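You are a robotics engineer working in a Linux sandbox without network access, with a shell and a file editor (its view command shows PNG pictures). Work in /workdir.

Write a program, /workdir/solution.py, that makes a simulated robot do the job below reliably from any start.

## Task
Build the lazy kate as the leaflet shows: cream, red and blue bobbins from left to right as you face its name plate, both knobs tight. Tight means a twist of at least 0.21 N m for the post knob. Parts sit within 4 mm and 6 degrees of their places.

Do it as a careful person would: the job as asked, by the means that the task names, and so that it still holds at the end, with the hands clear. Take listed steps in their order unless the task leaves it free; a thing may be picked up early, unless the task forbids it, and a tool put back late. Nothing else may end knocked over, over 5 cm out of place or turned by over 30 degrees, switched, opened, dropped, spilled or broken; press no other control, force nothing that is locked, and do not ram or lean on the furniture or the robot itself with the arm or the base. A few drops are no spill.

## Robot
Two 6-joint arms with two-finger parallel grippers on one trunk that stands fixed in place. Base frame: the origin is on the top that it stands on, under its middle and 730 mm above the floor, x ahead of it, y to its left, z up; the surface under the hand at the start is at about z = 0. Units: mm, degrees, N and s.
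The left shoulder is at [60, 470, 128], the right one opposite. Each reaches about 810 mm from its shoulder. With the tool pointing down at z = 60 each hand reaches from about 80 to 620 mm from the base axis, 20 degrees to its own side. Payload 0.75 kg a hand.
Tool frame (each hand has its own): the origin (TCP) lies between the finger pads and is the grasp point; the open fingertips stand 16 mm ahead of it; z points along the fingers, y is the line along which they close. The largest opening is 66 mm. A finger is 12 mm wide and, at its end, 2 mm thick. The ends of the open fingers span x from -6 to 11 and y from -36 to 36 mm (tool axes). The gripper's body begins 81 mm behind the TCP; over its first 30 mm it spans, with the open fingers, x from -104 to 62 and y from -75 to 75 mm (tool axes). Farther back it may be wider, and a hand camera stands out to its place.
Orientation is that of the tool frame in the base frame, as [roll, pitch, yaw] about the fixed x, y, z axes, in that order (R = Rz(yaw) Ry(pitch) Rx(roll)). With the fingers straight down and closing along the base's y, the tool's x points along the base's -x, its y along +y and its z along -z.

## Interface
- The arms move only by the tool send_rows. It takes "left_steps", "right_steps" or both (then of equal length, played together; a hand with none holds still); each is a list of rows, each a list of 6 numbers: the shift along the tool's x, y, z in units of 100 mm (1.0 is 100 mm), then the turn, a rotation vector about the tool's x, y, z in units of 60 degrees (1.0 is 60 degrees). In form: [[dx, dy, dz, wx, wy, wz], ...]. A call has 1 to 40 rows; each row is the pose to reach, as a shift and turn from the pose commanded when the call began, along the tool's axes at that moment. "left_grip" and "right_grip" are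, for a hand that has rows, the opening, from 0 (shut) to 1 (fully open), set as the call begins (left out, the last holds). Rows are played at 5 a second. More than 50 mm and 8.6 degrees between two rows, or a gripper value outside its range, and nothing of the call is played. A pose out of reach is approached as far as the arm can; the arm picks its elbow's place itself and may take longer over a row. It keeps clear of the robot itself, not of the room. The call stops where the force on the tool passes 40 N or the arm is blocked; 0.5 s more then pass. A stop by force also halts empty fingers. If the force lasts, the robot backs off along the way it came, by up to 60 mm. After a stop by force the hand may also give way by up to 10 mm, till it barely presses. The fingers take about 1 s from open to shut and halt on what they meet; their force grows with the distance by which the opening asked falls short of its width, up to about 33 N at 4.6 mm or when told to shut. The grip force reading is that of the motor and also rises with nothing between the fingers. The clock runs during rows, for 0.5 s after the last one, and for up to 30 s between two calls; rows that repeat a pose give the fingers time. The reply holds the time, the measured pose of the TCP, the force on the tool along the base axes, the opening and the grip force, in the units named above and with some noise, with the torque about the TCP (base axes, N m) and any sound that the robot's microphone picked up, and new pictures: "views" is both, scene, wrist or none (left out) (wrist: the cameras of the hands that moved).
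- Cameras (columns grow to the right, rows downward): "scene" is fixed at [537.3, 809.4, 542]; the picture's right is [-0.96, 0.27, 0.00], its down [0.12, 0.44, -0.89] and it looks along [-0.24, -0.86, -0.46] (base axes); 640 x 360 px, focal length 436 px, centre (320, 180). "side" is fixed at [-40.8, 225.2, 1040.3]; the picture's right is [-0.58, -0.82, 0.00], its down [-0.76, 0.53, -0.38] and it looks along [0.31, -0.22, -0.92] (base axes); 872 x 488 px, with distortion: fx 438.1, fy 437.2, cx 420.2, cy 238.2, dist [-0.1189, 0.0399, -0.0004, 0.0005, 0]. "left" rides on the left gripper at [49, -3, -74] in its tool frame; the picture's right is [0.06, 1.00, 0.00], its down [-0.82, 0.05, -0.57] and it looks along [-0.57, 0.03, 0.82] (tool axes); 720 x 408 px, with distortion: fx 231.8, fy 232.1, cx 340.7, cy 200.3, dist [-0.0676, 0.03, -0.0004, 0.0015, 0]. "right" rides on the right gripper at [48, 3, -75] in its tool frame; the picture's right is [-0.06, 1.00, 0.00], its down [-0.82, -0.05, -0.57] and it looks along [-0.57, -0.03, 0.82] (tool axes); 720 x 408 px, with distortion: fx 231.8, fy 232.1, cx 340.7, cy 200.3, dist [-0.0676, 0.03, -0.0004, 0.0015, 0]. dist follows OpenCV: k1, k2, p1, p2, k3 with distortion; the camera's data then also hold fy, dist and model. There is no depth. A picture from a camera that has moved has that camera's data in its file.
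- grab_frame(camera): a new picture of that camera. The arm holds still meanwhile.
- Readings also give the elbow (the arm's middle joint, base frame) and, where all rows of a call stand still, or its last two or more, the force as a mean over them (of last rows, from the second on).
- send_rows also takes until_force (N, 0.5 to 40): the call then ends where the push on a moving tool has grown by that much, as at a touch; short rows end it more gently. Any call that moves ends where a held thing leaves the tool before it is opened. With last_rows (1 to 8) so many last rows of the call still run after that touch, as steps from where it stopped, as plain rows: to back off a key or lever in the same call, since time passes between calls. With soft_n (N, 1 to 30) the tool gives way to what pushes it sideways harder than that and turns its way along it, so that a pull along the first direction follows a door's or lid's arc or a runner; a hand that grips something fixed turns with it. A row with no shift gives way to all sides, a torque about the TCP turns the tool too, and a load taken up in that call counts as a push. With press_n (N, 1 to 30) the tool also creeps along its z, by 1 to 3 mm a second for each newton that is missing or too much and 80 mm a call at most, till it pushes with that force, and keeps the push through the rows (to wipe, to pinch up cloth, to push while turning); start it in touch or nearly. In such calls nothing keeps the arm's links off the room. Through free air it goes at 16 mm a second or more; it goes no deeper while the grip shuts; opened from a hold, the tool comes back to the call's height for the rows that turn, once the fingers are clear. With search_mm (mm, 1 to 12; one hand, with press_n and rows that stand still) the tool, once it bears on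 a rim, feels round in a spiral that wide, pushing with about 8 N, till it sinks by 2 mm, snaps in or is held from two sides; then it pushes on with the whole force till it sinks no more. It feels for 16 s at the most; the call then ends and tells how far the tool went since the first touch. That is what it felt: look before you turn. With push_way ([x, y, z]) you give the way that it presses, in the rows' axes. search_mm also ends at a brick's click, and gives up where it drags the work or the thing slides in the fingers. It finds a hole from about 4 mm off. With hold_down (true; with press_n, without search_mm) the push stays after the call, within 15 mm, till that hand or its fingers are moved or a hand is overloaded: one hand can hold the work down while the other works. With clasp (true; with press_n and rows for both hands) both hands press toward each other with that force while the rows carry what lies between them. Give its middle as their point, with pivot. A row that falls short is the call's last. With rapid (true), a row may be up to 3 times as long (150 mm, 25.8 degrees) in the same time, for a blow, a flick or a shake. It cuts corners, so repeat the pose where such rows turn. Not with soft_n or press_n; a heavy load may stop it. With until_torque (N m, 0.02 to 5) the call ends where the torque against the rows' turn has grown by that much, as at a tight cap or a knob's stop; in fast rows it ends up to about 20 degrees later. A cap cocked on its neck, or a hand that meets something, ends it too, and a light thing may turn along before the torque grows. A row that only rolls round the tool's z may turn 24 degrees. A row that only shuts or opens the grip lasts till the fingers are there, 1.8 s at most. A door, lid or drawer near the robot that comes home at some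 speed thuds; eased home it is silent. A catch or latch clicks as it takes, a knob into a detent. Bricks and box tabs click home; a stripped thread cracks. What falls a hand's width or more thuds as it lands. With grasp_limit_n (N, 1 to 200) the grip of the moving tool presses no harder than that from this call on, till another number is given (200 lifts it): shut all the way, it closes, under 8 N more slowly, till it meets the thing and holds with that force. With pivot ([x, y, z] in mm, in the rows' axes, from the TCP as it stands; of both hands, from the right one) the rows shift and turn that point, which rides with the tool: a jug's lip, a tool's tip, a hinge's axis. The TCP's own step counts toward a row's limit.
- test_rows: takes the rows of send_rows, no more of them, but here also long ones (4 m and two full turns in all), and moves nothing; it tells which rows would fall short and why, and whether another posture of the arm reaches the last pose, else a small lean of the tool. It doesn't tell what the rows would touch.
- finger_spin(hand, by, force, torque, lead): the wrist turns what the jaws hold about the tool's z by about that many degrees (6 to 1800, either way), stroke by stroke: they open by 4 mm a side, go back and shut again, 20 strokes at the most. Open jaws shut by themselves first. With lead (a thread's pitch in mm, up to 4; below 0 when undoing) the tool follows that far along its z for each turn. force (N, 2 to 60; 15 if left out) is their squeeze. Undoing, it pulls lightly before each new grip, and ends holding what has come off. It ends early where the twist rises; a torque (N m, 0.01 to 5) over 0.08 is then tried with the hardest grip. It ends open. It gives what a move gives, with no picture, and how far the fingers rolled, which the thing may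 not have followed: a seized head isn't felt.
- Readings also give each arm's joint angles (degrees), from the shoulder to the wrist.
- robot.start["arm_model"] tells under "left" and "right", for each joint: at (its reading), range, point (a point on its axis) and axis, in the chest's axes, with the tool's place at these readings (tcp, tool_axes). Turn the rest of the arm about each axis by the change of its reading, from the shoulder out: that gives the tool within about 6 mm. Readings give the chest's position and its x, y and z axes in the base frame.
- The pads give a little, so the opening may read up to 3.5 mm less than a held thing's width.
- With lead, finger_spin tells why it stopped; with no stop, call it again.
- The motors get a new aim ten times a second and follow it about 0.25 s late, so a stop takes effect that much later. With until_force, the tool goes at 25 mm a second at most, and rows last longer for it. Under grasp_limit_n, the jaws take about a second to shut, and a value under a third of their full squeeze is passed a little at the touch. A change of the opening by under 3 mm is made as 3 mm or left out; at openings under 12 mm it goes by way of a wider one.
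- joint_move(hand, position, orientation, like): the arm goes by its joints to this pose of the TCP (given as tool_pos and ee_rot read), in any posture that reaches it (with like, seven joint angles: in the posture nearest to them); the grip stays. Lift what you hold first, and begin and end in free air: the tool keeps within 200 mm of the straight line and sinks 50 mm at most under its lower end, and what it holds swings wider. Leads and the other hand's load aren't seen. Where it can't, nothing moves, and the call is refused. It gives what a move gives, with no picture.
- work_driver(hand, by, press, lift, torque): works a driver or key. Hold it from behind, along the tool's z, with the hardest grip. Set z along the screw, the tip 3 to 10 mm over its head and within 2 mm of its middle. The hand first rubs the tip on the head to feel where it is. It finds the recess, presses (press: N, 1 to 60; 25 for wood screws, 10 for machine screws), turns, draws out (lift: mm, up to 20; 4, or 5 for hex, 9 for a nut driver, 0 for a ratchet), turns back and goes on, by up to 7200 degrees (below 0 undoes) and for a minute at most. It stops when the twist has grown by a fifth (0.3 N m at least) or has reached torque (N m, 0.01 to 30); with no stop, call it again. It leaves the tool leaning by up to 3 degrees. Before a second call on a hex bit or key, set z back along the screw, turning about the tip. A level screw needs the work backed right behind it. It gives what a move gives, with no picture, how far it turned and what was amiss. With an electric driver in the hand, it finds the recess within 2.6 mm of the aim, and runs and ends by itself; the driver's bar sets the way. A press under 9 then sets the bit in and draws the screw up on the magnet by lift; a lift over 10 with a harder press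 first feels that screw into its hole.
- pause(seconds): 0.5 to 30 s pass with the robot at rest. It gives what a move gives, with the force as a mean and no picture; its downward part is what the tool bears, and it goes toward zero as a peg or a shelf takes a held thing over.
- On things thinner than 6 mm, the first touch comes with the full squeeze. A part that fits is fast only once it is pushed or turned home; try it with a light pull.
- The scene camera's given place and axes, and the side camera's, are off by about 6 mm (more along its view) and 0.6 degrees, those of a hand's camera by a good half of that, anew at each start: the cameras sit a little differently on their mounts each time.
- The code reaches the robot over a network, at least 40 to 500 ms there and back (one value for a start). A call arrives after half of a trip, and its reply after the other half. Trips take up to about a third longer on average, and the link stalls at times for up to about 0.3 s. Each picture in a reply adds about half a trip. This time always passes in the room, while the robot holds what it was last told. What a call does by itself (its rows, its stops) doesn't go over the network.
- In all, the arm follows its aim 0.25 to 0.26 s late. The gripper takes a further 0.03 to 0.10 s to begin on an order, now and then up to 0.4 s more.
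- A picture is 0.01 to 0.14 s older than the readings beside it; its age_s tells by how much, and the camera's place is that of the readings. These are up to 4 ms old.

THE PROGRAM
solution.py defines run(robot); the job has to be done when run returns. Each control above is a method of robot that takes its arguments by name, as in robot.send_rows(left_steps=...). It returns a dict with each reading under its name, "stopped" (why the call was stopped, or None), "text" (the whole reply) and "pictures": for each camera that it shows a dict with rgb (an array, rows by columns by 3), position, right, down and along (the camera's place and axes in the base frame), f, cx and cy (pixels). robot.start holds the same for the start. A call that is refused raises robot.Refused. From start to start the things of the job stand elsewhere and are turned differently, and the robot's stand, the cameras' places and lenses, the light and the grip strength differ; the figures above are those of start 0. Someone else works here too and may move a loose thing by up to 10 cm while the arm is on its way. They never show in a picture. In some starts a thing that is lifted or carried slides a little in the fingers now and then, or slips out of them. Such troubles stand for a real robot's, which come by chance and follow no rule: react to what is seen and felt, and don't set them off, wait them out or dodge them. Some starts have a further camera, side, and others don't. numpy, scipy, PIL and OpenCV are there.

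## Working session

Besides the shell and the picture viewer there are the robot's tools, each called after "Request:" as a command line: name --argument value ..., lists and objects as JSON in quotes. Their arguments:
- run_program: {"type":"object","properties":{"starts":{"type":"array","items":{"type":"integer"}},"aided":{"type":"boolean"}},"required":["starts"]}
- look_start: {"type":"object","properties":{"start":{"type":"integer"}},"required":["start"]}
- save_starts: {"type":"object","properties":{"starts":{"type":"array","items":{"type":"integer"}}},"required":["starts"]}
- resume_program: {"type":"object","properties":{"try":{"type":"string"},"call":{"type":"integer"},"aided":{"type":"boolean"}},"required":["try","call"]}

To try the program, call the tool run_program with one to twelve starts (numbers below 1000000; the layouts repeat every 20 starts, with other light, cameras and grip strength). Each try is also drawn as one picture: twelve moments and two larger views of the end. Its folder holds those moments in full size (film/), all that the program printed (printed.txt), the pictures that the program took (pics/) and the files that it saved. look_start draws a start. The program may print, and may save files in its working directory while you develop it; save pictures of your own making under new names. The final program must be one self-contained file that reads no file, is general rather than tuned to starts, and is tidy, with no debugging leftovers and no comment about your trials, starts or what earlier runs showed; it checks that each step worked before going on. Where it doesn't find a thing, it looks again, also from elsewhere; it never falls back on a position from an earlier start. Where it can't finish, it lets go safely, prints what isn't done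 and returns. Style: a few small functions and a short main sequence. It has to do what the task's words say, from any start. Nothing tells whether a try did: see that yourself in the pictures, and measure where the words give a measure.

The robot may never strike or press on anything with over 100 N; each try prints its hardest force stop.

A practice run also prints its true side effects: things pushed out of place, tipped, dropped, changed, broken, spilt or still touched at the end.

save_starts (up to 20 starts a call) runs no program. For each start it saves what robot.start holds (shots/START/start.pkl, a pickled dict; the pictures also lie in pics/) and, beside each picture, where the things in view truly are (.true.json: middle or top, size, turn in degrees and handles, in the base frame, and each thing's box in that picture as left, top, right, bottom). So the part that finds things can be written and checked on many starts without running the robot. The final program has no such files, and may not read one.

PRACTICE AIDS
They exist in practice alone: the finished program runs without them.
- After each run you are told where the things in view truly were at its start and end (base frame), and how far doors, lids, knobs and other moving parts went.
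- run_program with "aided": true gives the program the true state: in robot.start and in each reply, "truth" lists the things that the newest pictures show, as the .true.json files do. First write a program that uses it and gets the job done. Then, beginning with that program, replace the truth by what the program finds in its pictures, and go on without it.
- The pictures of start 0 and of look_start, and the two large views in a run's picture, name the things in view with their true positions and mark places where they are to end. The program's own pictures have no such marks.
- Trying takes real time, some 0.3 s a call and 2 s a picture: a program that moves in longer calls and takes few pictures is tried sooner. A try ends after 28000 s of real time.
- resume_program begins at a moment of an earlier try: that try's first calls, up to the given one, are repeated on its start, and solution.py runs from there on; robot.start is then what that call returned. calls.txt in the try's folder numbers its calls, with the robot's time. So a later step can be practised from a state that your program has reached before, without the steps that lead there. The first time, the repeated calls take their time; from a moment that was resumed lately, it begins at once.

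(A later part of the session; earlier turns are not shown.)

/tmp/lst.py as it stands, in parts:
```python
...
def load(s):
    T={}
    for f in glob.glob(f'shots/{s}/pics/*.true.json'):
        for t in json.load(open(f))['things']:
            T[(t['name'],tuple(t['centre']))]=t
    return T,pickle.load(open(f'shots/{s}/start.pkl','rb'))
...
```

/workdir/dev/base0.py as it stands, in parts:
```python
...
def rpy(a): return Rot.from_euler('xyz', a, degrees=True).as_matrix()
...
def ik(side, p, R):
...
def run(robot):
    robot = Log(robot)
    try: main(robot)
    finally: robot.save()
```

```bash
cd /workdir/runs/004_start2; ls; python3 - <<'E'
import pickle,numpy as np
from scipy.spatial.transform import Rotation as Rot
L=pickle.load(open('log.pkl','rb'))
P=open('printed.txt').read().split('\n')
for i,l in enumerate(P[:68]):
    r=L[i+1][2]; s=r['note']['side']
    print(i,l[5:].replace('  ',' ')[:95], r[s+'_joint angles'] if i<32 else '', len(r['text'].split('\n')))
E
```

```text
calls.txt
film
film.png
log.pkl
pics
printed.txt
solution.py
0  cmd [ 250. -330. 280.] err [2.5 0.7 0.7] [ 0.39 -0.47 0. ] F [0.96, 1.06, 1.69] None [36.1, -22.4, 0.0, 102.4, 0.1, 99.4, 6.1] 22
1 cmd [280. 150. 260.] err [ 2.3 -1.9 -3. ] [ 0.3 0.2 -0.1] F [1.75, -2.73, 1.47] None [55.4, 6.8, 0.0, 75.9, 0.0, 97.6, 55.2] 22
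2 cmd [266.58 145.76 252.25] err [ 0.22 -1.76 -3.35] [ 0.42 0.05 -0.02] F [1.87, -2.69, 1.18] Non [56.2, -2.7, 0.0, 90.1, 2.7, 80.8, -13.5] 22
3 cmd [214.65 263.22 228.64] err [-0.25 -0.22 -0.04] [ 0.11 -0.13 -0.15] F [0.62, -0.58, 0.64] No [42.2, -41.4, 0.0, 131.9, 17.2, 57.1, -30.4] 22
4 cmd [309.03 113.65 224.16] err [-1.43 2.65 -0.36] [-0.29 0.11 0.15] F [-1.34, 1.61, -1.23] None [51.5, 8.1, 0.0, 81.4, 7.6, 82.0, -41.4] 22
5 cmd [242.35 131.33 236.83] err [ 1.35 0.07 -5.33] [ 0.75 0.17 -0.31] F [0.8, -1.73, 0.05] None [62.9, 4.1, 0.0, 84.5, -2.7, 90.2, 50.1] 22
6 cmd [338.94 126.08 235.67] err [-2.04 2.02 0.23] [-0.11 -0.26 -0.05] F [-2.26, 1.96, -1.19] Non [43.4, 8.6, 0.0, 79.7, 17.0, 82.2, -62.5] 22
7 cmd [177.16 89.71 237.99] err [-1.06 2.79 -0.59] [ 0.09 -0.58 -0.05] F [-0.43, 2.45, -1.48] Non [82.1, 4.0, 0.0, 85.3, -18.4, 88.0, 81.3] 22
8 cmd [308.67 365.41 245.75] err [-3.67 1.09 -1.45] [-0.42 0.16 0.05] F [-1.57, -0.2, -1.5] None [-5.0, -20.8, 0.0, 116.4, 38.4, 89.3, -97.9] 22
9 cmd [284.99 233.48 223.61] err [-1.09 0.52 2.49] [-0.43 -0.2 -0.19] F [-0.47, 0.02, 0.43] None [28.3, -21.5, 0.0, 120.1, 34.8, 63.4, -68.0] 22
10 cmd [244.52 74.57 224.68] err [-0.32 2.73 0.82] [ 0.09 -0.58 -0.02] F [-1.47, 2.81, -1.57] None [66.5, 13.7, 0.0, 72.6, -3.6, 92.2, 64.9] 22
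11 cmd [201.87 -18.23 241.53] err [-1.17 1.33 -0.63] [ 0.24 -0.4 -0.17] F [-0.69, 4.36, -1.54] Non [78.9, 33.7, 0.0, 38.6, -13.3, 106.3, 81.1] 22
12 cmd [250.83 41.81 249.58] err [ 1.57 -3.31 -8.68] [0.69 0.09 0.26] F [2.16, -5.07, 1.76] None [66.3, 24.7, 0.0, 52.9, -0.8, 102.4, 42.2] 22
13 cmd [268.1  80.42 246.11] err [ 0.8 -1.72 -5.61] [0.83 0.12 0.16] F [2.03, -3.72, 1.53] None [62.1, 13.7, 0.0, 69.8, -0.4, 91.7, 0.9] 22
14 cmd [323.03 249.48 232.12] err [ 2.97 -0.88 -2.12] [-0.12 0.19 0.04] F [2.06, -0.76, 0.81] None [25.8, -9.8, 0.0, 104.5, 25.3, 77.3, -74.2] 22
15 cmd [202.69 119.88 254.03] err [-0.99 2.82 -0.03] [-0.03 -0.06 -0.2 ] F [-0.76, 2.2, -1.5] None [72.9, -3.0, 0.0, 89.6, -9.7, 84.6, 47.9] 22
16 cmd [224.62 22.08 239.47] err [-0.92 1.52 0.13] [ 0.06 -0.49 -0.52] F [-1.01, 3.11, -1.64] None [72.9, 22.6, 0.0, 56.7, -7.2, 97.8, 66.5] 22
17 cmd [248.87 240.28 246.41] err [ 0.63 -0.28 0.59] [-0.02 -0.34 0.01] F [1.47, -1.42, 1.2] None [36.5, -30.1, 0.0, 121.3, 24.0, 62.8, -46.2] 22
18 cmd [254.23 141.19 244.92] err [-0.93 3.31 -0.12] [-0.08 -0.15 -0.19] F [-0.81, 1.81, -1.36] No [59.1, -4.5, 0.0, 93.0, 0.4, 79.1, -2.3] 22
19 cmd [256.14 78.31 219.94] err [-0.84 2.59 0.36] [ 0.11 -0.29 0.06] F [-1.18, 2.51, -1.52] None [64.4, 8.8, 0.0, 80.8, -2.3, 81.7, 12.7] 22
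20 cmd [284.76 131.61 229.09] err [ 2.44 -2.41 -3.99] [0.62 0.09 0.31] F [2.2, -2.64, 0.92] None [55.7, 6.6, 0.0, 82.5, 1.3, 86.4, -17.1] 22
21 cmd [324.58 118.52 224.58] err [-1.68 1.98 0.32] [ 0.13 -0.12 -0.09] F [-1.42, 1.92, -0.57] Non [47.1, 8.0, 0.0, 82.1, 13.3, 80.0, -54.2] 22
22 cmd [277.4  66.78 258.42] err [0.8 1.42 0.38] [ 0.14 -0.14 -0.15] F [-1.93, 3.64, -2.42] None [60.8, 26.9, 0.0, 45.8, 1.6, 112.4, 19.5] 22
23 cmd [224.41 327.92 220.6 ] err [-0.01 0.98 0.9 ] [-0.52 -0.17 0.02] F [1.21, -0.4, 0.98] None [8.2, -46.2, 0.0, 137.2, 37.6, 72.3, -69.9] 22
24 cmd [298.26 186.64 225.44] err [-0.26 2.36 -0.24] [-0.2  0.08 -0.04] F [-0.94, 1.43, -1.44] Non [46.0, -3.9, 0.0, 95.8, 6.9, 80.0, -40.3] 22
25 cmd [253.32 159.18 232.8 ] err [-0.12 2.32 -0.1 ] [-0.07 -0.37 -0.18] F [-1.39, 2.23, -1.58] No [58.9, -2.6, 0.0, 92.3, -1.7, 85.2, 16.5] 22
26 cmd [226.56 94.78 232.17] err [-2.06 3.72 -0.37] [ 0.07 -0.08 -0.18] F [-1.15, 2.12, -0.97] Non [69.4, 4.2, 0.0, 84.8, -6.7, 84.0, 42.9] 22
27 cmd [346.59 156.44 258.72] err [-1.29 2.36 0.88] [ 0.02 -0.21 0.08] F [-2.54, 1.63, -1.77] None [40.2, 7.4, 0.0, 76.3, 15.5, 89.5, -66.8] 22
28 cmd [305. 80. 260.] err [-1.1 2.8 0.8] [ 0.17 0.1 -0.2 ] F [-1.55, 2.25, -1.46] None [57.5, 9.7, 0.0, 72.6, 0.7, 82.9, -2.8] 22
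29 cmd [305. 80. 230.] err [ 0.4 -0.3 2.5] [-0.17 -0.1 -0.2 ] F [0.78, -1.34, 0.94] None [57.5, 9.7, 0.0, 78.1, 0.7, 77.1, -2.8] 22
30 cmd [306. 80. 230.] err [-0.6 -0.2 2.3] [-0.09 -0.05 -0.2 ] F [0.13, -0.69, 1.19] None [57.5, 9.7, 0.0, 78.2, 0.7, 77.1, -2.8] 22
31 cmd [307. 80. 230.] err [-1.5 -0.2 2.2] [-0.09 -0.05 -0.1 ] F [-0.68, 1.07, -0.37] None [57.5, 9.7, 0.0, 78.1, 0.7, 77.1, -2.8] 22
32 cmd [308. 80. 230.] err [-2.5 -0.2 2.1] [-0.09 -0.05 -0.1 ] F [-0.88, 0.62, -0.09] None  22
33 cmd [309. 80. 230.] err [-2.2 0.5 2. ] [-0.09 -0.05 -0.1 ] F [-0.89, 1.76, -0.3] None  22
34 cmd [311. 80. 230.] err [-1.2 1.2 1.1] [ 0.13 -0.03 -0.07] F [-1.67, 2.3, -1.5] None  22
35 cmd [313. 80. 230.] err [-1.3 1.1 0.1] [ 0.22 0.02 -0.07] F [-1.95, 2.58, -1.29] None  22
36 cmd [312. 80. 230.] err [-0.2 1.  0.3] [ 0.13 -0.03 -0.07] F [-1.24, 1.55, -1.09] None  22
37 cmd [311. 80. 230.] err [0.8 1. 0.3] [ 0.13 -0.03 -0.07] F [0.12, 0.24, -0.03] None  22
38 cmd [310. 80. 230.] err [1.4 0.8 0.2] [ 0.13 -0.03 -0.17] F [0.22, -0.24, 0.2] None  22
39 cmd [309. 80. 230.] err [0.9 0.1 0.1] [ 0.13 -0.03 -0.07] F [0.66, -0.29, 0.65] None  22
40 cmd [307. 80. 230.] err [ 1.2 -0.8 -0.2] [ 0.17 0.1 -0.1 ] F [1.34, -1.68, 1.15] None  22
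41 cmd [305. 80. 230.] err [ 1.1 -1.1 -2.3] [ 0.3  0.28 -0.13] F [1.76, -2.24, 1.33] None  22
42 cmd [305. 81. 230.] err [ 0.8 -1.5 -3.1] [ 0.47 0.38 -0.13] F [1.94, -2.95, 1.14] None  22
43 cmd [305. 82. 230.] err [ 0.4 -1.7 -4.6] [ 0.64 0.48 -0.13] F [2.15, -2.93, 1.38] None  22
44 cmd [305. 83. 230.] err [ 0.3 -2.5 -5.1] [ 0.73 0.53 -0.13] F [2.6, -3.45, 1.44] None  22
45 cmd [305. 84. 230.] err [-0.4 -2.4 -6.1] [ 0.73 0.53 -0.13] F [2.08, -3.69, 0.91] None  22
46 cmd [305. 86. 230.] err [ 0.4 -1.9 -5.8] [ 0.69 0.4 -0.1 ] F [2.03, -3.55, 1.33] None  22
47 cmd [305. 88. 230.] err [ 0.4 -2.6 -6.2] [ 0.69 0.4 -0.1 ] F [2.21, -3.28, 1.35] None  22
48 cmd [305. 87. 230.] err [ 0.4 -1.4 -6.1] [ 0.69 0.4 -0.1 ] F [1.53, -2.34, 0.49] None  22
49 cmd [305. 86. 230.] err [ 0.3 -0.4 -5.8] [ 0.69 0.4 -0.1 ] F [0.31, -0.86, -0.25] None  22
50 cmd [305. 85. 230.] err [ 0.4 0.7 -5.5] [ 0.69 0.4 -0.1 ] F [-0.11, 0.46, -1.07] None  22
51 cmd [305. 84. 230.] err [ 0.7 1.4 -4.8] [ 0.61 0.35 -0.1 ] F [-0.6, 1.03, -1.06] None  22
52 cmd [305. 82. 230.] err [ 0.6 2.6 -2.7] [ 0.35 0.2 -0.1 ] F [-0.9, 1.74, -1.65] None  22
53 cmd [305. 80. 230.] err [-0.4 2.7 0.2] [ 0.09 0.05 -0.1 ] F [-1.58, 2.25, -1.65] None  22
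54 cmd [305. 80. 231.] err [-0.5 2.1 0.4] [ 0.09 0.05 -0.1 ] F [-1.71, 2.77, -1.37] None  22
55 cmd [305. 80. 232.] err [-0.4 2.1 -0.4] [ 0.09 0.05 -0.2 ] F [-1.16, 2.19, -1.2] None  22
56 cmd [305. 80. 233.] err [-0.8 2.6 -0.7] [ 0.17 0.1 -0.2 ] F [-1.34, 2.64, -1.63] None  22
57 cmd [305. 80. 234.] err [-0.3 2.3 0.5] [ 0.09 0.05 -0.2 ] F [-1.74, 2.76, -1.73] None  22
58 cmd [305. 80. 236.] err [-0.5 2.5 -1. ] [ 0.17 0.1 -0.2 ] F [-1.59, 2.44, -1.6] None  22
59 cmd [305. 80. 238.] err [-0.4 1.8 0.7] [-0.  0. -0.2] F [-1.49, 2.58, -1.36] None  22
60 cmd [305. 80. 237.] err [-0.3 1.7 1.7] [-0.  0. -0.2] F [-0.5, 0.81, 0.21] None  22
61 cmd [305. 80. 236.] err [0.2 1.3 2.7] [-0.09 -0.05 -0.2 ] F [-0.03, 0.35, 0.53] None  22
62 cmd [305. 80. 235.] err [0.5 0.8 3.5] [-0.26 -0.15 -0.2 ] F [0.14, -0.29, 0.92] None  22
63 cmd [305. 80. 234.] err [0.4 0.9 4.2] [-0.26 -0.15 -0.2 ] F [0.43, -0.66, 1.49] None  22
64 cmd [305. 80. 232.] err [0.5 0.6 4.8] [-0.35 -0.2 -0.2 ] F [0.65, -0.72, 1.18] None  22
65 cmd [305. 80. 230.] err [0.6 0.6 4.2] [-0.26 -0.15 -0.2 ] F [0.3, -0.64, 1.21] None  22
66 cmd [305. 80. 230.] err [-0.7 2.5 0.5] [-0.08 0.11 -0.17] F [-1.77, 2.68, -1.43] None  22
67 cmd [305. 80. 230.] err [ 0.7 -2. -5. ] [ 0.97 0.11 -0.1 ] F [1.62, -3.3, 1.02] None  22
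```

```bash
cd /workdir/runs/004_start2; python3 - <<'E'
import pickle,numpy as np
exec(open('/workdir/dev/base0.py').read())
L=pickle.load(open('log.pkl','rb'))
prev=None
for i in range(2,30):
    r=L[i][2]; n=r['note']; s=n['side']
    qc=ik(s,n['p'],n['R']); qr=ik(s,np.array(r[s+'_tool_pos']),rpy(r[s+'_ee_rot']))
    ja=np.array(r[s+'_joint angles'])[[0,1,3,4,5,6]]*[-1,1,1,-1,1,-1]
    if prev is not None: print(i,np.sign(qc-prev).astype(int),(ja-qc).round(1),(qr-qc).round(2), round(r['time']-L[i-1][2]['time'],1),len(L[i][1][s+'_steps']))
    prev=qc
for i in range(84,115):
    r=L[i][2]; n=r['note']; s=n['side']
    e=r[s+'_tool_pos']-n['p']
    if np.abs(e).max()>10:
        for j in (i-1,i): print(j,L[j][2]['note']['p'],ik(s,L[j][2]['note']['p'],L[j][2]['note']['R']),L[j][2]['text'])
        break
E
```

```text
3 [-1 -1  1 -1 -1  1] [-0.2  0.6 -0.1  0.2 -0.1 -0.1] [-0.24  0.52 -0.02  0.24 -0.13 -0.21] 3.3 13
4 [ 1 -1  1 -1 -1  1] [-0.2  0.  -0.1  0.2 -0.   0. ] [-0.2   0.   -0.01  0.2  -0.03 -0.06] 2.2 7
5 [-1  1 -1  1  1  1] [ 0.2 -0.6  1.  -0.2 -0.4  0.1] [ 0.19 -0.72  1.07 -0.28 -0.5   0.1 ] 2.3 8
6 [-1 -1  1  1  1 -1] [ 0.1  0.7  0.3  0.2 -0.1  0.4] [ 0.09  0.57  0.29  0.18 -0.13  0.4 ] 3.6 14
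7 [ 1  1 -1 -1 -1  1] [ 0.  -0.7  0.8  0.1 -0.5  0.2] [-0.03 -0.75  0.97  0.08 -0.47  0.16] 4.0 16
8 [-1 -1  1  1  1 -1] [-0.4 -0.5  0.9  0.5 -0.2 -0.3] [-0.39 -0.58  0.97  0.61 -0.27 -0.44] 4.1 17
9 [ 1 -1  1 -1  1  1] [ 0.6 -0.5  0.8 -0.3  0.3  0.6] [ 0.58 -0.56  0.92 -0.36  0.22  0.55] 4.0 16
10 [-1 -1  1  1 -1 -1] [ 0.2 -0.4  0.  -0.4  0.3  0.3] [ 0.22 -0.42  0.05 -0.41  0.25  0.42] 2.2 7
11 [-1  1 -1  1  1 -1] [-0.1 -0.6  0.7  0.6 -0.2 -0.1] [-0.16 -0.67  0.83  0.57 -0.31 -0.12] 3.7 15
12 [-1  1 -1  1  1 -1] [-0.3 -0.4  0.9  0.3 -0.4 -0. ] [-0.27 -0.56  1.18  0.43 -0.46 -0.07] 2.0 6
13 [ 1 -1  1 -1 -1  1] [-0.   1.2 -0.1  0.1 -0.4 -0.3] [-0.07  1.1  -0.07  0.21 -0.36 -0.29] 2.2 7
14 [ 1 -1  1 -1 -1  1] [-0.2  1.  -0.3  0.3  0.1 -0.2] [-0.16  0.87 -0.21  0.31  0.13 -0.28] 2.3 8
15 [ 1 -1  1 -1 -1  1] [ 0.2  0.7 -0.3 -0.2 -0.2  0.2] [ 0.21  0.66 -0.23 -0.25 -0.21  0.3 ] 2.4 8
16 [-1  1 -1  1  1 -1] [-0.  -0.5  0.6  0.  -0.2  0.1] [-0.03 -0.63  0.74  0.03 -0.19  0.15] 3.3 13
17 [ 1  1 -1 -1  1 -1] [-0.3 -0.5  0.7  0.4 -0.4  0.3] [-0.25 -0.59  0.95  0.47 -0.49  0.31] 2.0 6
18 [ 1 -1  1 -1 -1  1] [-0.2 -0.  -0.1  0.2 -0.3 -0.1] [-0.12 -0.03 -0.05  0.21 -0.24 -0.05] 3.4 13
19 [-1  1 -1  1  1 -1] [ 0.1 -0.6  0.7  0.  -0.2  0.4] [ 0.12 -0.72  0.86  0.02 -0.28  0.32] 2.0 6
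20 [-1  1 -1  1  1 -1] [-0.1 -0.5  0.7  0.4 -0.2  0. ] [-0.1  -0.56  0.7   0.34 -0.17 -0.16] 1.7 5
21 [ 1 -1  1 -1  1  1] [-0.1  1.1 -0.7  0.3  0.2 -0.4] [-0.06  1.03 -0.62  0.31  0.14 -0.37] 2.0 6
22 [ 1  1 -1 -1 -1  1] [-0.1 -0.3  0.4  0.2  0.1  0.1] [-0.06 -0.49  0.57  0.17 -0.05  0.05] 2.1 7
23 [-1  1 -1  1  1 -1] [ 0.1  0.1 -0.2  0.3  0.2  0.4] [ 0.08 -0.17  0.2   0.23  0.03  0.3 ] 3.0 11
24 [ 1 -1  1 -1 -1  1] [ 1.  -0.1  0.  -0.7  0.5  1. ] [ 1.03 -0.2   0.14 -0.77  0.46  0.98] 3.1 11
25 [-1  1 -1  1  1 -1] [ 0.4 -0.4  0.5 -0.2 -0.1  0.4] [ 0.36 -0.4   0.52 -0.26 -0.16  0.43] 2.3 8
26 [-1  1 -1  1  1 -1] [ 0.  -0.5  0.6  0.2 -0.3  0.3] [ 0.03 -0.56  0.68  0.26 -0.38  0.2 ] 2.6 9
27 [-1  1 -1  1 -1 -1] [-0.1 -0.6  1.   0.1 -0.2  0. ] [-0.13 -0.81  1.11  0.09 -0.26  0.02] 1.8 5
28 [ 1  1 -1 -1  1  1] [ 0.  -0.5  0.5  0.3 -0.1  0. ] [ 0.06 -0.61  0.63  0.15 -0.16  0.04] 3.5 14
29 [-1  1 -1  1 -1 -1] [ 0.1 -0.4  0.4 -0.1  0.2  0.4] [ 0.1  -0.45  0.43 -0.07  0.22  0.3 ] 2.6 9
101 [234.44 -15.35 220.95] [71.46 24.07 57.93 -6.01 94.42 58.75] time: 199.3
left_tool_pos: [249.0, 331.3, 279.5]
left_ee_rot: [-179.8, -0.1, 150.2]
left_ft_force: [0.6, -0.2, -0.6]
left_mean force: [0.18, -0.41, 0.15]
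left_wrist_torque: [0.02, -0.04, -0.01]
left_opening: 66.0
left_finger_force: 0.0
left_joint angles: [36.1, -22.7, 0.0, 102.8, 0.3, 100.0, 6.3]
left_elbow: [11.0, 505.8, 427.9]
right_tool_pos: [233.2, -12.6, 212.6]
right_ee_rot: [-179.2, 6.6, -167.7]
right_ft_force: [2.0, 5.7, 1.4]
right_mean force: [1.7, 4.85, 1.56]
right_wrist_torque: [-0.07, 0.07, 0.04]
right_opening: 66.0
right_finger_force: 0.2
right_joint angles: [71.7, 25.2, 0.0, 57.7, -6.1, 94.4, 58.9]
right_elbow: [117.0, -298.0, 373.8]
right joints allow a turn about the tool's z of: [110.0, -230.0]
chest position: [0.0, 0.2, 128.1]
chest axes: [[1.0, 0.0, 0.0], [0.0, 1.0, 0.0], [0.0, 0.0, 1.0]]
102 [ 185.14 -228.68  233.84] [ 59.42 -43.04 134.1    5.87  47.44  -8.82] time: 202.1
left_tool_pos: [248.9, 331.3, 279.5]
left_ee_rot: [-179.7, -0.1, 150.2]
left_ft_force: [0.1, 0.6, 0.0]
left_wrist_torque: [0.01, 0.01, 0.0]
left_opening: 66.0
left_finger_force: 0.0
left_joint angles: [36.1, -22.7, 0.0, 102.8, 0.3, 100.0, 6.3]
left_elbow: [11.0, 505.8, 427.9]
right_tool_pos: [190.4, -194.9, 225.8]
right_ee_rot: [178.4, 35.8, -121.8]
right_ft_force: [0.0, -1.2, -1.8]
right_wrist_torque: [0.06, 0.01, 0.0]
right_opening: 66.0
right_finger_force: 0.1
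right_joint angles: [67.0, -32.5, 0.0, 127.3, -4.7, 49.6, 10.1]
right_elbow: [15.9, -572.0, 413.1]
right joints allow a turn about the tool's z of: [160.0, -180.0]
the right upper arm leant on something, up to 86 N
chest position: [0.0, 0.1, 128.1]
chest axes: [[1.0, -0.0001, 0.0], [0.0001, 1.0, 0.0], [0.0, 0.0, 1.0]]
hardest press of base, trunk or arm so far: 84 N
stops so far: 1
stopped in row 11 (right hand): the arm was blocked (upper arm on something outside); the commanded pose is now the measured one
```

```bash
cd /workdir/dev; cat > util.py <<'E'
import pickle, glob, json, os, re, cv2, numpy as np
def load(run):
    d = run if run.startswith('/') else '/workdir/runs/' + run
    L = pickle.load(open(d + '/log.pkl', 'rb'))
    js = {}
    for f in sorted(glob.glob(d + '/pics/*.json')):
        if 'true' in f: continue
        j = json.load(open(f)); cam = f.split('_')[-1][:-5]
        js.setdefault((cam, tuple(j['position']), j.get('age_s')), []).append(f[:-5] + '.png')
    for n, kw, r in L:
        for c, p in (r.get('pictures') or {}).items():
            k = (c, tuple(np.round(p['position'], 1)), p.get('age_s'))
            if js.get(k): p['file'] = js[k].pop(0)
    return L
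def rgb(p): return cv2.imread(p['file'])[:, :, ::-1].copy()
def sheet(ims, cols, path='/tmp/a.png', scale=1):
    ims = [cv2.resize(i, None, fx=scale, fy=scale, interpolation=cv2.INTER_AREA if scale < 1 else cv2.INTER_CUBIC) if scale != 1 else i for i in ims]
    h, w = max(i.shape[0] for i in ims), max(i.shape[1] for i in ims)
    ims = [np.pad(i, ((0, h - i.shape[0]), (0, w - i.shape[1]), (0, 0))) for i in ims]
    while len(ims) % cols: ims.append(ims[0] * 0)
    cv2.imwrite(path, np.vstack([np.hstack(ims[i:i + cols]) for i in range(0, len(ims), cols)])[:, :, ::-1])
E
python3 - <<'E'
from util import *
L=load('004_start2')
ims=[rgb(r['pictures']['left']) for n,kw,r in L if 'left_grip' in kw]
print([r['left_opening'] for n,kw,r in L if 'left_grip' in kw])
print(sum('file' not in p for n,kw,r in L for p in (r.get('pictures') or {}).values()))
sheet([ims[4],ims[1],ims[2],ims[3]],2)
E
ls ../runs/004_start2/film
```

```text
[45.9, 26.1, 8.1, 0.0, 66.0]
0
00_0s.png
01_23s.png
02_48s.png
03_65s.png
04_83s.png
05_103s.png
06_123s.png
07_156s.png
08_186s.png
09_222s.png
10_276s.png
11_309s.png
```

View /tmp/a.png

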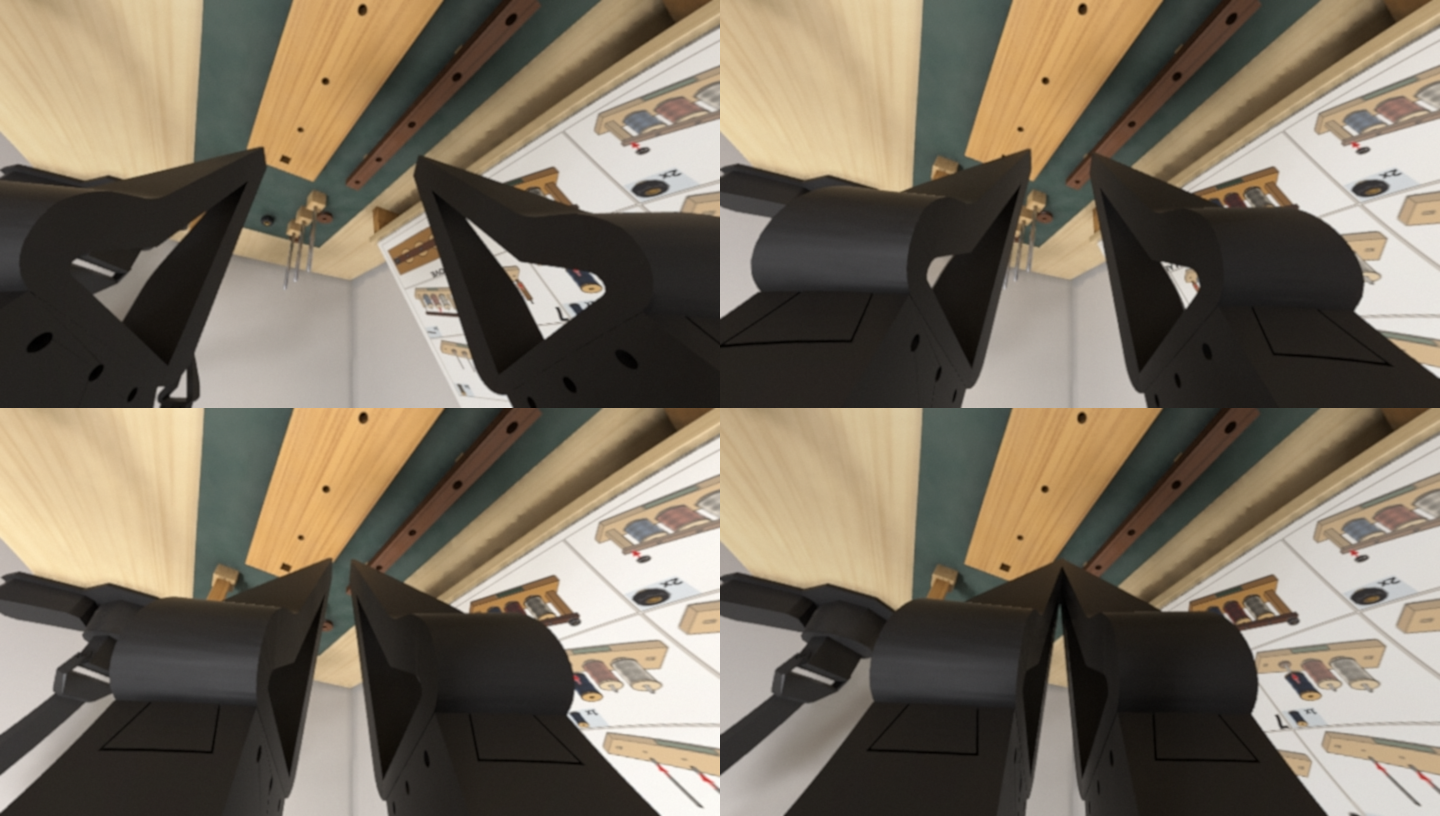

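View /workdir/runs/004_start2/film.png

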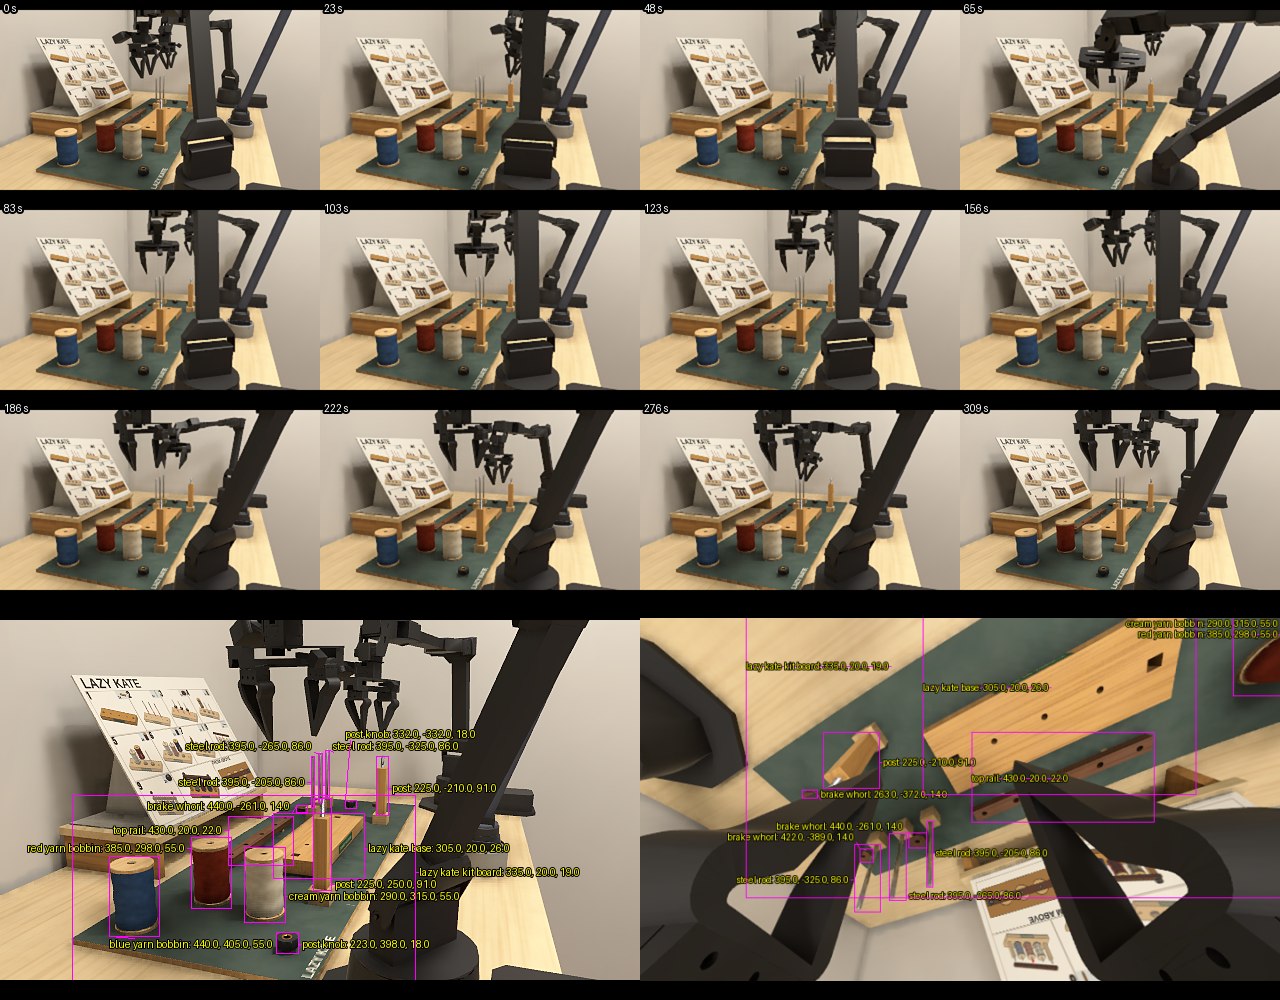

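```bash
cd /workdir/dev; cat > vis0.py <<'E'
import numpy as np, cv2
from scipy.spatial import ConvexHull
from scipy.spatial.transform import Rotation as Rot
from scipy import ndimage
np.set_printoptions(precision=2, suppress=True, linewidth=200)
def rpy(a): return Rot.from_euler('xyz', a, degrees=True).as_matrix()
def rv(w): return Rot.from_rotvec(w, degrees=True).as_matrix()
def vr(R): return Rot.from_matrix(R).as_rotvec(degrees=True)
def pose(p=(0, 0, 0), R=np.eye(3)):
    T = np.eye(4); T[:3, :3] = R; T[:3, 3] = p; return T
def apply(T, P): return np.asarray(P) @ T[:3, :3].T + T[:3, 3]
inv = np.linalg.inv
def nudge(T, d): return pose(T[:3, 3] + d[:3], rv(d[3:]) @ T[:3, :3])
def diff(A, B): return np.r_[A[:3, 3] - B[:3, 3], vr(A[:3, :3] @ B[:3, :3].T)]

class Solid:
    def __init__(s, pts, step=5):
        pts = np.array(pts, float); h = ConvexHull(pts)
        s.pts = pts
        s.planes = np.unique(h.equations.round(5), axis=0)
        rows = []
        for i, (tri, nb) in enumerate(zip(h.simplices, h.neighbors)):
            for k, j in enumerate(nb):
                n1, n2 = h.equations[i, :3], h.equations[j, :3]
                if j < i or n1 @ n2 > 0.9999: continue
                a, b = pts[np.delete(tri, k)]
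                L = np.linalg.norm(b - a); n = max(1, int(L / step))
                rows += [np.r_[a + (b - a) * (m + .5) / n, (b - a) / L, n1, n2] for m in range(n)]
        s.edges = np.array(rows)
    def hits(s, o, P, shrink=0.4):
        d0 = s.planes[:, :3] @ o + s.planes[:, 3] + shrink
        d1 = P @ s.planes[:, :3].T + s.planes[:, 3] + shrink
        t = d0 / np.where(np.abs(d0 - d1) < 1e-9, 1e-9, d0 - d1)
        enter = np.where((d0 > 0) & (d1 <= 0), t, 0).max(1)
        leave = np.where((d0 <= 0) & (d1 > 0), t, 1).min(1)
        return (enter < leave) & ~((d0 > 0) & (d1 > 0)).any(1)
def box(sx, sy, z0, z1, at=(0, 0), step=5):
    return Solid([(at[0] + a * sx / 2, at[1] + b * sy / 2, z) for a in (-1, 1) for b in (-1, 1) for z in (z0, z1)], step)
def cyl(d, z0, z1, at=(0, 0), n=32, step=4):
    a = np.arange(n) * 2 * np.pi / n
    return Solid([(at[0] + d / 2 * np.cos(t), at[1] + d / 2 * np.sin(t), z) for t in a for z in (z0, z1)], step)
def ring(d, z, at=(0, 0), n=12, up=1):
    a = np.arange(n) * 2 * np.pi / n
    return np.array([[at[0] + d / 2 * np.cos(t), at[1] + d / 2 * np.sin(t), z, -np.sin(t), np.cos(t), 0, 0, 0, up, 0, 0, up] for t in a])
def square(w, z, at):
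    return np.array([[at[0] + c * w / 2 - s * u * w, at[1] + s * w / 2 + c * u * w, z, -s, c, 0, 0, 0, 1, 0, 0, 1] for c, s in ((1, 0), (0, 1), (-1, 0), (0, -1)) for u in (-.3, -.1, .1, .3)])

class Body:
    def __init__(s, name, solids, T, marks=None):
        s.name, s.solids, s.T = name, solids, T
        s.edges = np.vstack([x.edges for x in solids] + ([marks] if marks is not None else []))

class View:
    def __init__(s, pic, rgb):
        s.rgb = rgb; s.img = cv2.GaussianBlur(rgb.astype(np.float32), (0, 0), 0.6)
        R = np.c_[pic['right'], pic['down'], pic['along']]
        s.read = pose(pic['position'], Rot.from_matrix(R).as_matrix()); s.T = s.read.copy()
        s.f = np.array([pic['f'], pic.get('fy', pic['f'])]); s.c = np.array([pic['cx'], pic['cy']]) - 0.5
        s.dist = np.array(pic.get('dist', np.zeros(5)), float)
        s.free = np.ones(rgb.shape[:2], bool)
    def project(s, P):
        Q = apply(inv(s.T), P); z = np.maximum(Q[..., 2], 1)
        x, y = np.clip(Q[..., 0] / z, -3, 3), np.clip(Q[..., 1] / z, -3, 3); r2 = x * x + y * y
        k1, k2, p1, p2, k3 = s.dist
        g = 1 + r2 * (k1 + r2 * (k2 + r2 * k3))
        uv = np.stack([x * g + 2 * p1 * x * y + p2 * (r2 + 2 * x * x), y * g + p1 * (r2 + 2 * y * y) + 2 * p2 * x * y], -1) * s.f + s.c
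        uv[Q[..., 2] < 5] = -1e3
        return uv
    def rays(s, uv):
        K = np.array([[s.f[0], 0, s.c[0]], [0, s.f[1], s.c[1]], [0, 0, 1]])
        xy = cv2.undistortPointsIter(np.array(uv, float).reshape(-1, 1, 2), K, s.dist, None, None, (3, 20, 1e-6))[:, 0]
        return np.c_[xy, np.ones(len(xy))] @ s.T[:3, :3].T
    def sample(s, img, uv):
        return cv2.remap(img, uv[..., 0].astype(np.float32), uv[..., 1].astype(np.float32), cv2.INTER_LINEAR, borderMode=cv2.BORDER_REPLICATE)
    def inside(s, uv):
        h, w = s.free.shape; i = uv.round().astype(int)
        ok = (i[:, 0] > 3) & (i[:, 0] < w - 4) & (i[:, 1] > 3) & (i[:, 1] < h - 4)
        ok[ok] = s.free[i[ok, 1], i[ok, 0]]
        return ok

def visible(view, body, bodies, inner=False):
    E = body.edges; eye = apply(inv(body.T), view.T[:3, 3]); to = eye - E[:, :3]
    f1, f2 = (to * E[:, 6:9]).sum(1) > 0, (to * E[:, 9:]).sum(1) > 0
    cos = (E[:, 6:9] * E[:, 9:]).sum(1)
    idx = np.flatnonzero((f1 != f2) | (f1 & f2 & ((cos > 0.9999) | (inner & (cos < 0.5)))))
    P = apply(body.T, E[idx, :3]); ok = view.inside(view.project(P)); idx, P = idx[ok], P[ok]
    for b in bodies:
        Ti = inv(b.T); o = apply(Ti, view.T[:3, 3])
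        for sol in b.solids:
            if len(P):
                ok = ~sol.hits(o, apply(Ti, P)); idx, P = idx[ok], P[ok]
    return idx

def match(view, body, idx, reach):
    E = body.edges[idx]; P = apply(body.T, E[:, :3]); uv = view.project(P)
    t = view.project(apply(body.T, E[:, :3] + 0.2 * E[:, 3:6])) - uv
    t /= np.linalg.norm(t, axis=1)[:, None] + 1e-9; n = np.c_[-t[:, 1], t[:, 0]]
    d = np.arange(-reach - 1.5, reach + 1.6, 0.5)
    prof = sum(view.sample(view.img, (uv + k * t)[:, None] + d[None, :, None] * n[:, None]) for k in (-1, 0, 1)) / 3
    g = np.linalg.norm(prof[:, 4:] - prof[:, :-4], axis=2); d = d[2:-2]
    peak = (g[:, 1:-1] >= g[:, :-2]) & (g[:, 1:-1] > g[:, 2:])
    sc = g[:, 1:-1] * peak * np.exp(-0.5 * (d[1:-1] / reach) ** 2)
    k = sc.argmax(1) + 1; r = np.arange(len(k)); a, b, c = g[r, k - 1], g[r, k], g[r, k + 1]
    off = d[k] + 0.25 * (a - c) / np.minimum(a - 2 * b + c, -1e-6)
    ok = sc.max(1) > 8
    J = np.stack([((view.project(P + 0.1 * e) - uv) * n).sum(1) / 0.1 for e in np.eye(3)], 1)
    return dict(P=P[ok], J=J[ok], off=off[ok], g=b[ok], idx=idx[ok], uv=uv[ok], n=n[ok])

def green(view):
    c = cv2.GaussianBlur(view.rgb.astype(np.float32), (0, 0), 1.2) + 4
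    r, g, b = c[..., 0], c[..., 1], c[..., 2]
    return (g > 1.03 * r) & (g > 0.95 * b) & (g > 25) & (g < 170)

def draw(view, bodies, scale=1, inner=False):
    im = cv2.resize(view.rgb, None, fx=scale, fy=scale, interpolation=cv2.INTER_CUBIC)
    for b in bodies:
        idx = visible(view, b, bodies, inner)
        for u in view.project(apply(b.T, b.edges[idx, :3])):
            x, y = ((u + .5) * scale - .5).round().astype(int); im[y, x] = (255, 0, 255)
            if scale < 2: im[y, x + 1] = (255, 0, 255)
    return im
E
cat > a1.py <<'E'
from vis0 import *; from util import *
import sys
def world(yb=20):
    base = Body('base', [box(110, 310, 12, 42)], pose((305, yb, 0)), np.vstack([ring(9, 42, (0, y)) for y in (-70, 0, 70)] + [square(15, 42, (0, y)) for y in (-135, 135)]))
    board = Body('board', [box(330, 880, 0, 9, step=10)], pose((335, yb, 0)))
    return [base, board]
def finger_free(v):
    v.free[150:] = False
    v.free[150:400, 275:410] = True
def coarse(v, W):
    G = cv2.GaussianBlur(green(v).astype(np.float32), (0, 0), 2)
    xs, ys = np.meshgrid(np.arange(140, 531, 8.), np.arange(-460, 500, 8.)); 
    P = np.c_[xs.ravel(), ys.ravel(), np.full(xs.size, 9.)]
    want = np.where((abs(P[:, 0] - 335) < 165) & (abs(P[:, 1] - W[1].T[1, 3]) < 440), 1., -1.)
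    k = ~W[0].solids[0].hits(apply(inv(W[0].T), v.T[:3, 3]), apply(inv(W[0].T), P))
    want[~k] = -1
    ok = v.inside(v.project(P)); P, want = P[ok], want[ok]
    def score(T):
        v.T = T; return ((v.sample(G, v.project(P)[None])[0] - .3) * want).mean()
    T = v.T
    for st in (2, 1, .5, .25):
        best = score(T)
        for it in range(10):
            c = [nudge(T, st * s * e * [3, 3, 3, 1, 1, 1]) for e in np.eye(6) for s in (-1, 1)]
            sc = [score(x) - 2e-4 * np.sum((diff(x, v.read) / [8, 8, 8, 4, 4, 4]) ** 2) for x in c]
            if max(sc) <= best: break
            best, T = max(sc), c[int(np.argmax(sc))]
    v.T = T
def refine(v, W, reaches=(8, 6, 4, 3, 2, 2, 2)):
    for reach in reaches:
        M = [match(v, b, i, reach) for b in W if len(i := visible(v, b, W))]
        P, J, off, g = (np.concatenate([m[k] for m in M]) for k in ('P', 'J', 'off', 'g'))
        A = -np.c_[J, np.cross(P - v.T[:3, 3], J) * np.pi / 180]
        x = np.zeros(6); pr = 1 / np.array([10, 10, 10, 5, 5, 5.]) ** 2
        for it in range(5):
            w = np.minimum(g / 60, 1) / (1 + ((off - A @ x) / (0.25 * reach)) ** 2) ** 2
            H = (A.T * w) @ A + np.diag(pr)
            x = np.linalg.solve(H, (A.T * w) @ off - pr * diff(v.T, v.read))
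        v.T = nudge(v.T, x)
    v.H = H
    return np.median(abs(off)), len(off)
if __name__ == '__main__':
    L = load(sys.argv[1]); W = world(); ims = []; out = []
    for i, (n, kw, r) in enumerate(L[1:], 1):
        for c, p in (r.get('pictures') or {}).items():
            v = View(p, rgb(p)); finger_free(v)
            if r[c + '_opening'] < 60: v.free[150:] = False
            coarse(v, W); q = refine(v, W)
            if len(ims) < 6: ims.append(draw(v, W))
            if i < 12 or 86 < i < 92: print(i, c, diff(v.T, v.read), np.round(q, 2), np.sqrt(np.diag(inv(v.H))))
            out.append((i, c, v.T, v.read, v.H, r))
    sheet(ims[2:6], 2); pickle.dump(out, open(f'/tmp/{sys.argv[1]}.pkl', 'wb'))
E
time python3 a1.py 004_start2
```

```text
3 left [-4.77  0.14  0.18 -3.19 -0.84 -4.03] [  0.09 316.  ] [0.69 0.53 0.57 0.08 0.13 0.07]
4 left [-4.44  1.83  1.09 -2.46 -3.32 -2.53] [  0.09 340.  ] [0.75 0.64 0.86 0.08 0.13 0.1 ]
5 left [-3.13 -2.04 -1.39 -3.65 -1.11 -3.76] [  0.23 266.  ] [0.79 0.78 0.62 0.1  0.17 0.08]
6 left [-8.49 -1.43  0.16 -2.97  0.14 -4.29] [  0.16 247.  ] [0.83 0.46 0.59 0.07 0.16 0.05]
7 left [-1.49 -1.22  0.38 -3.94 -1.91 -3.16] [  0.23 268.  ] [0.79 0.82 0.61 0.1  0.16 0.09]
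8 left [-12.99  -1.11   2.49  -1.3    1.33  -4.77] [  0.26 289.  ] [0.7  0.65 0.91 0.09 0.16 0.04]
9 left [ 1.12  1.15  2.54 -2.21 -5.27 -1.26] [  0.24 400.  ] [0.9  0.8  0.72 0.08 0.14 0.07]
10 left [-0.4   1.7   0.9  -2.83 -4.12 -1.4 ] [  0.15 346.  ] [0.58 0.68 0.78 0.08 0.15 0.07]
11 left [-9.07 -1.17  0.37 -2.81  0.27 -4.39] [  0.19 235.  ] [0.76 0.59 0.46 0.08 0.15 0.05]
87 right [-7.03 -3.68  0.24  0.26  1.91  0.02] [  0.16 251.  ] [0.74 0.47 0.67 0.06 0.16 0.05]
88 right [ 3.78 -5.91 -1.13  1.34  1.26  0.79] [  0.21 293.  ] [0.81 0.75 0.51 0.11 0.14 0.07]
89 right [-3.49 -5.38 -3.56  0.86  1.1  -0.49] [  0.12 336.  ] [0.69 0.81 0.79 0.09 0.12 0.11]
90 right [-3.48 -5.2   8.72  0.65  2.29 -0.28] [  0.12 244.  ] [0.75 1.01 0.88 0.16 0.16 0.13]
91 right [-5.12 -4.86 -0.48  0.52  1.64  0.2 ] [  0.09 249.  ] [0.81 0.89 0.85 0.14 0.15 0.11]
real	0m5.671s
user	0m5.559s
sys	0m0.160s
```

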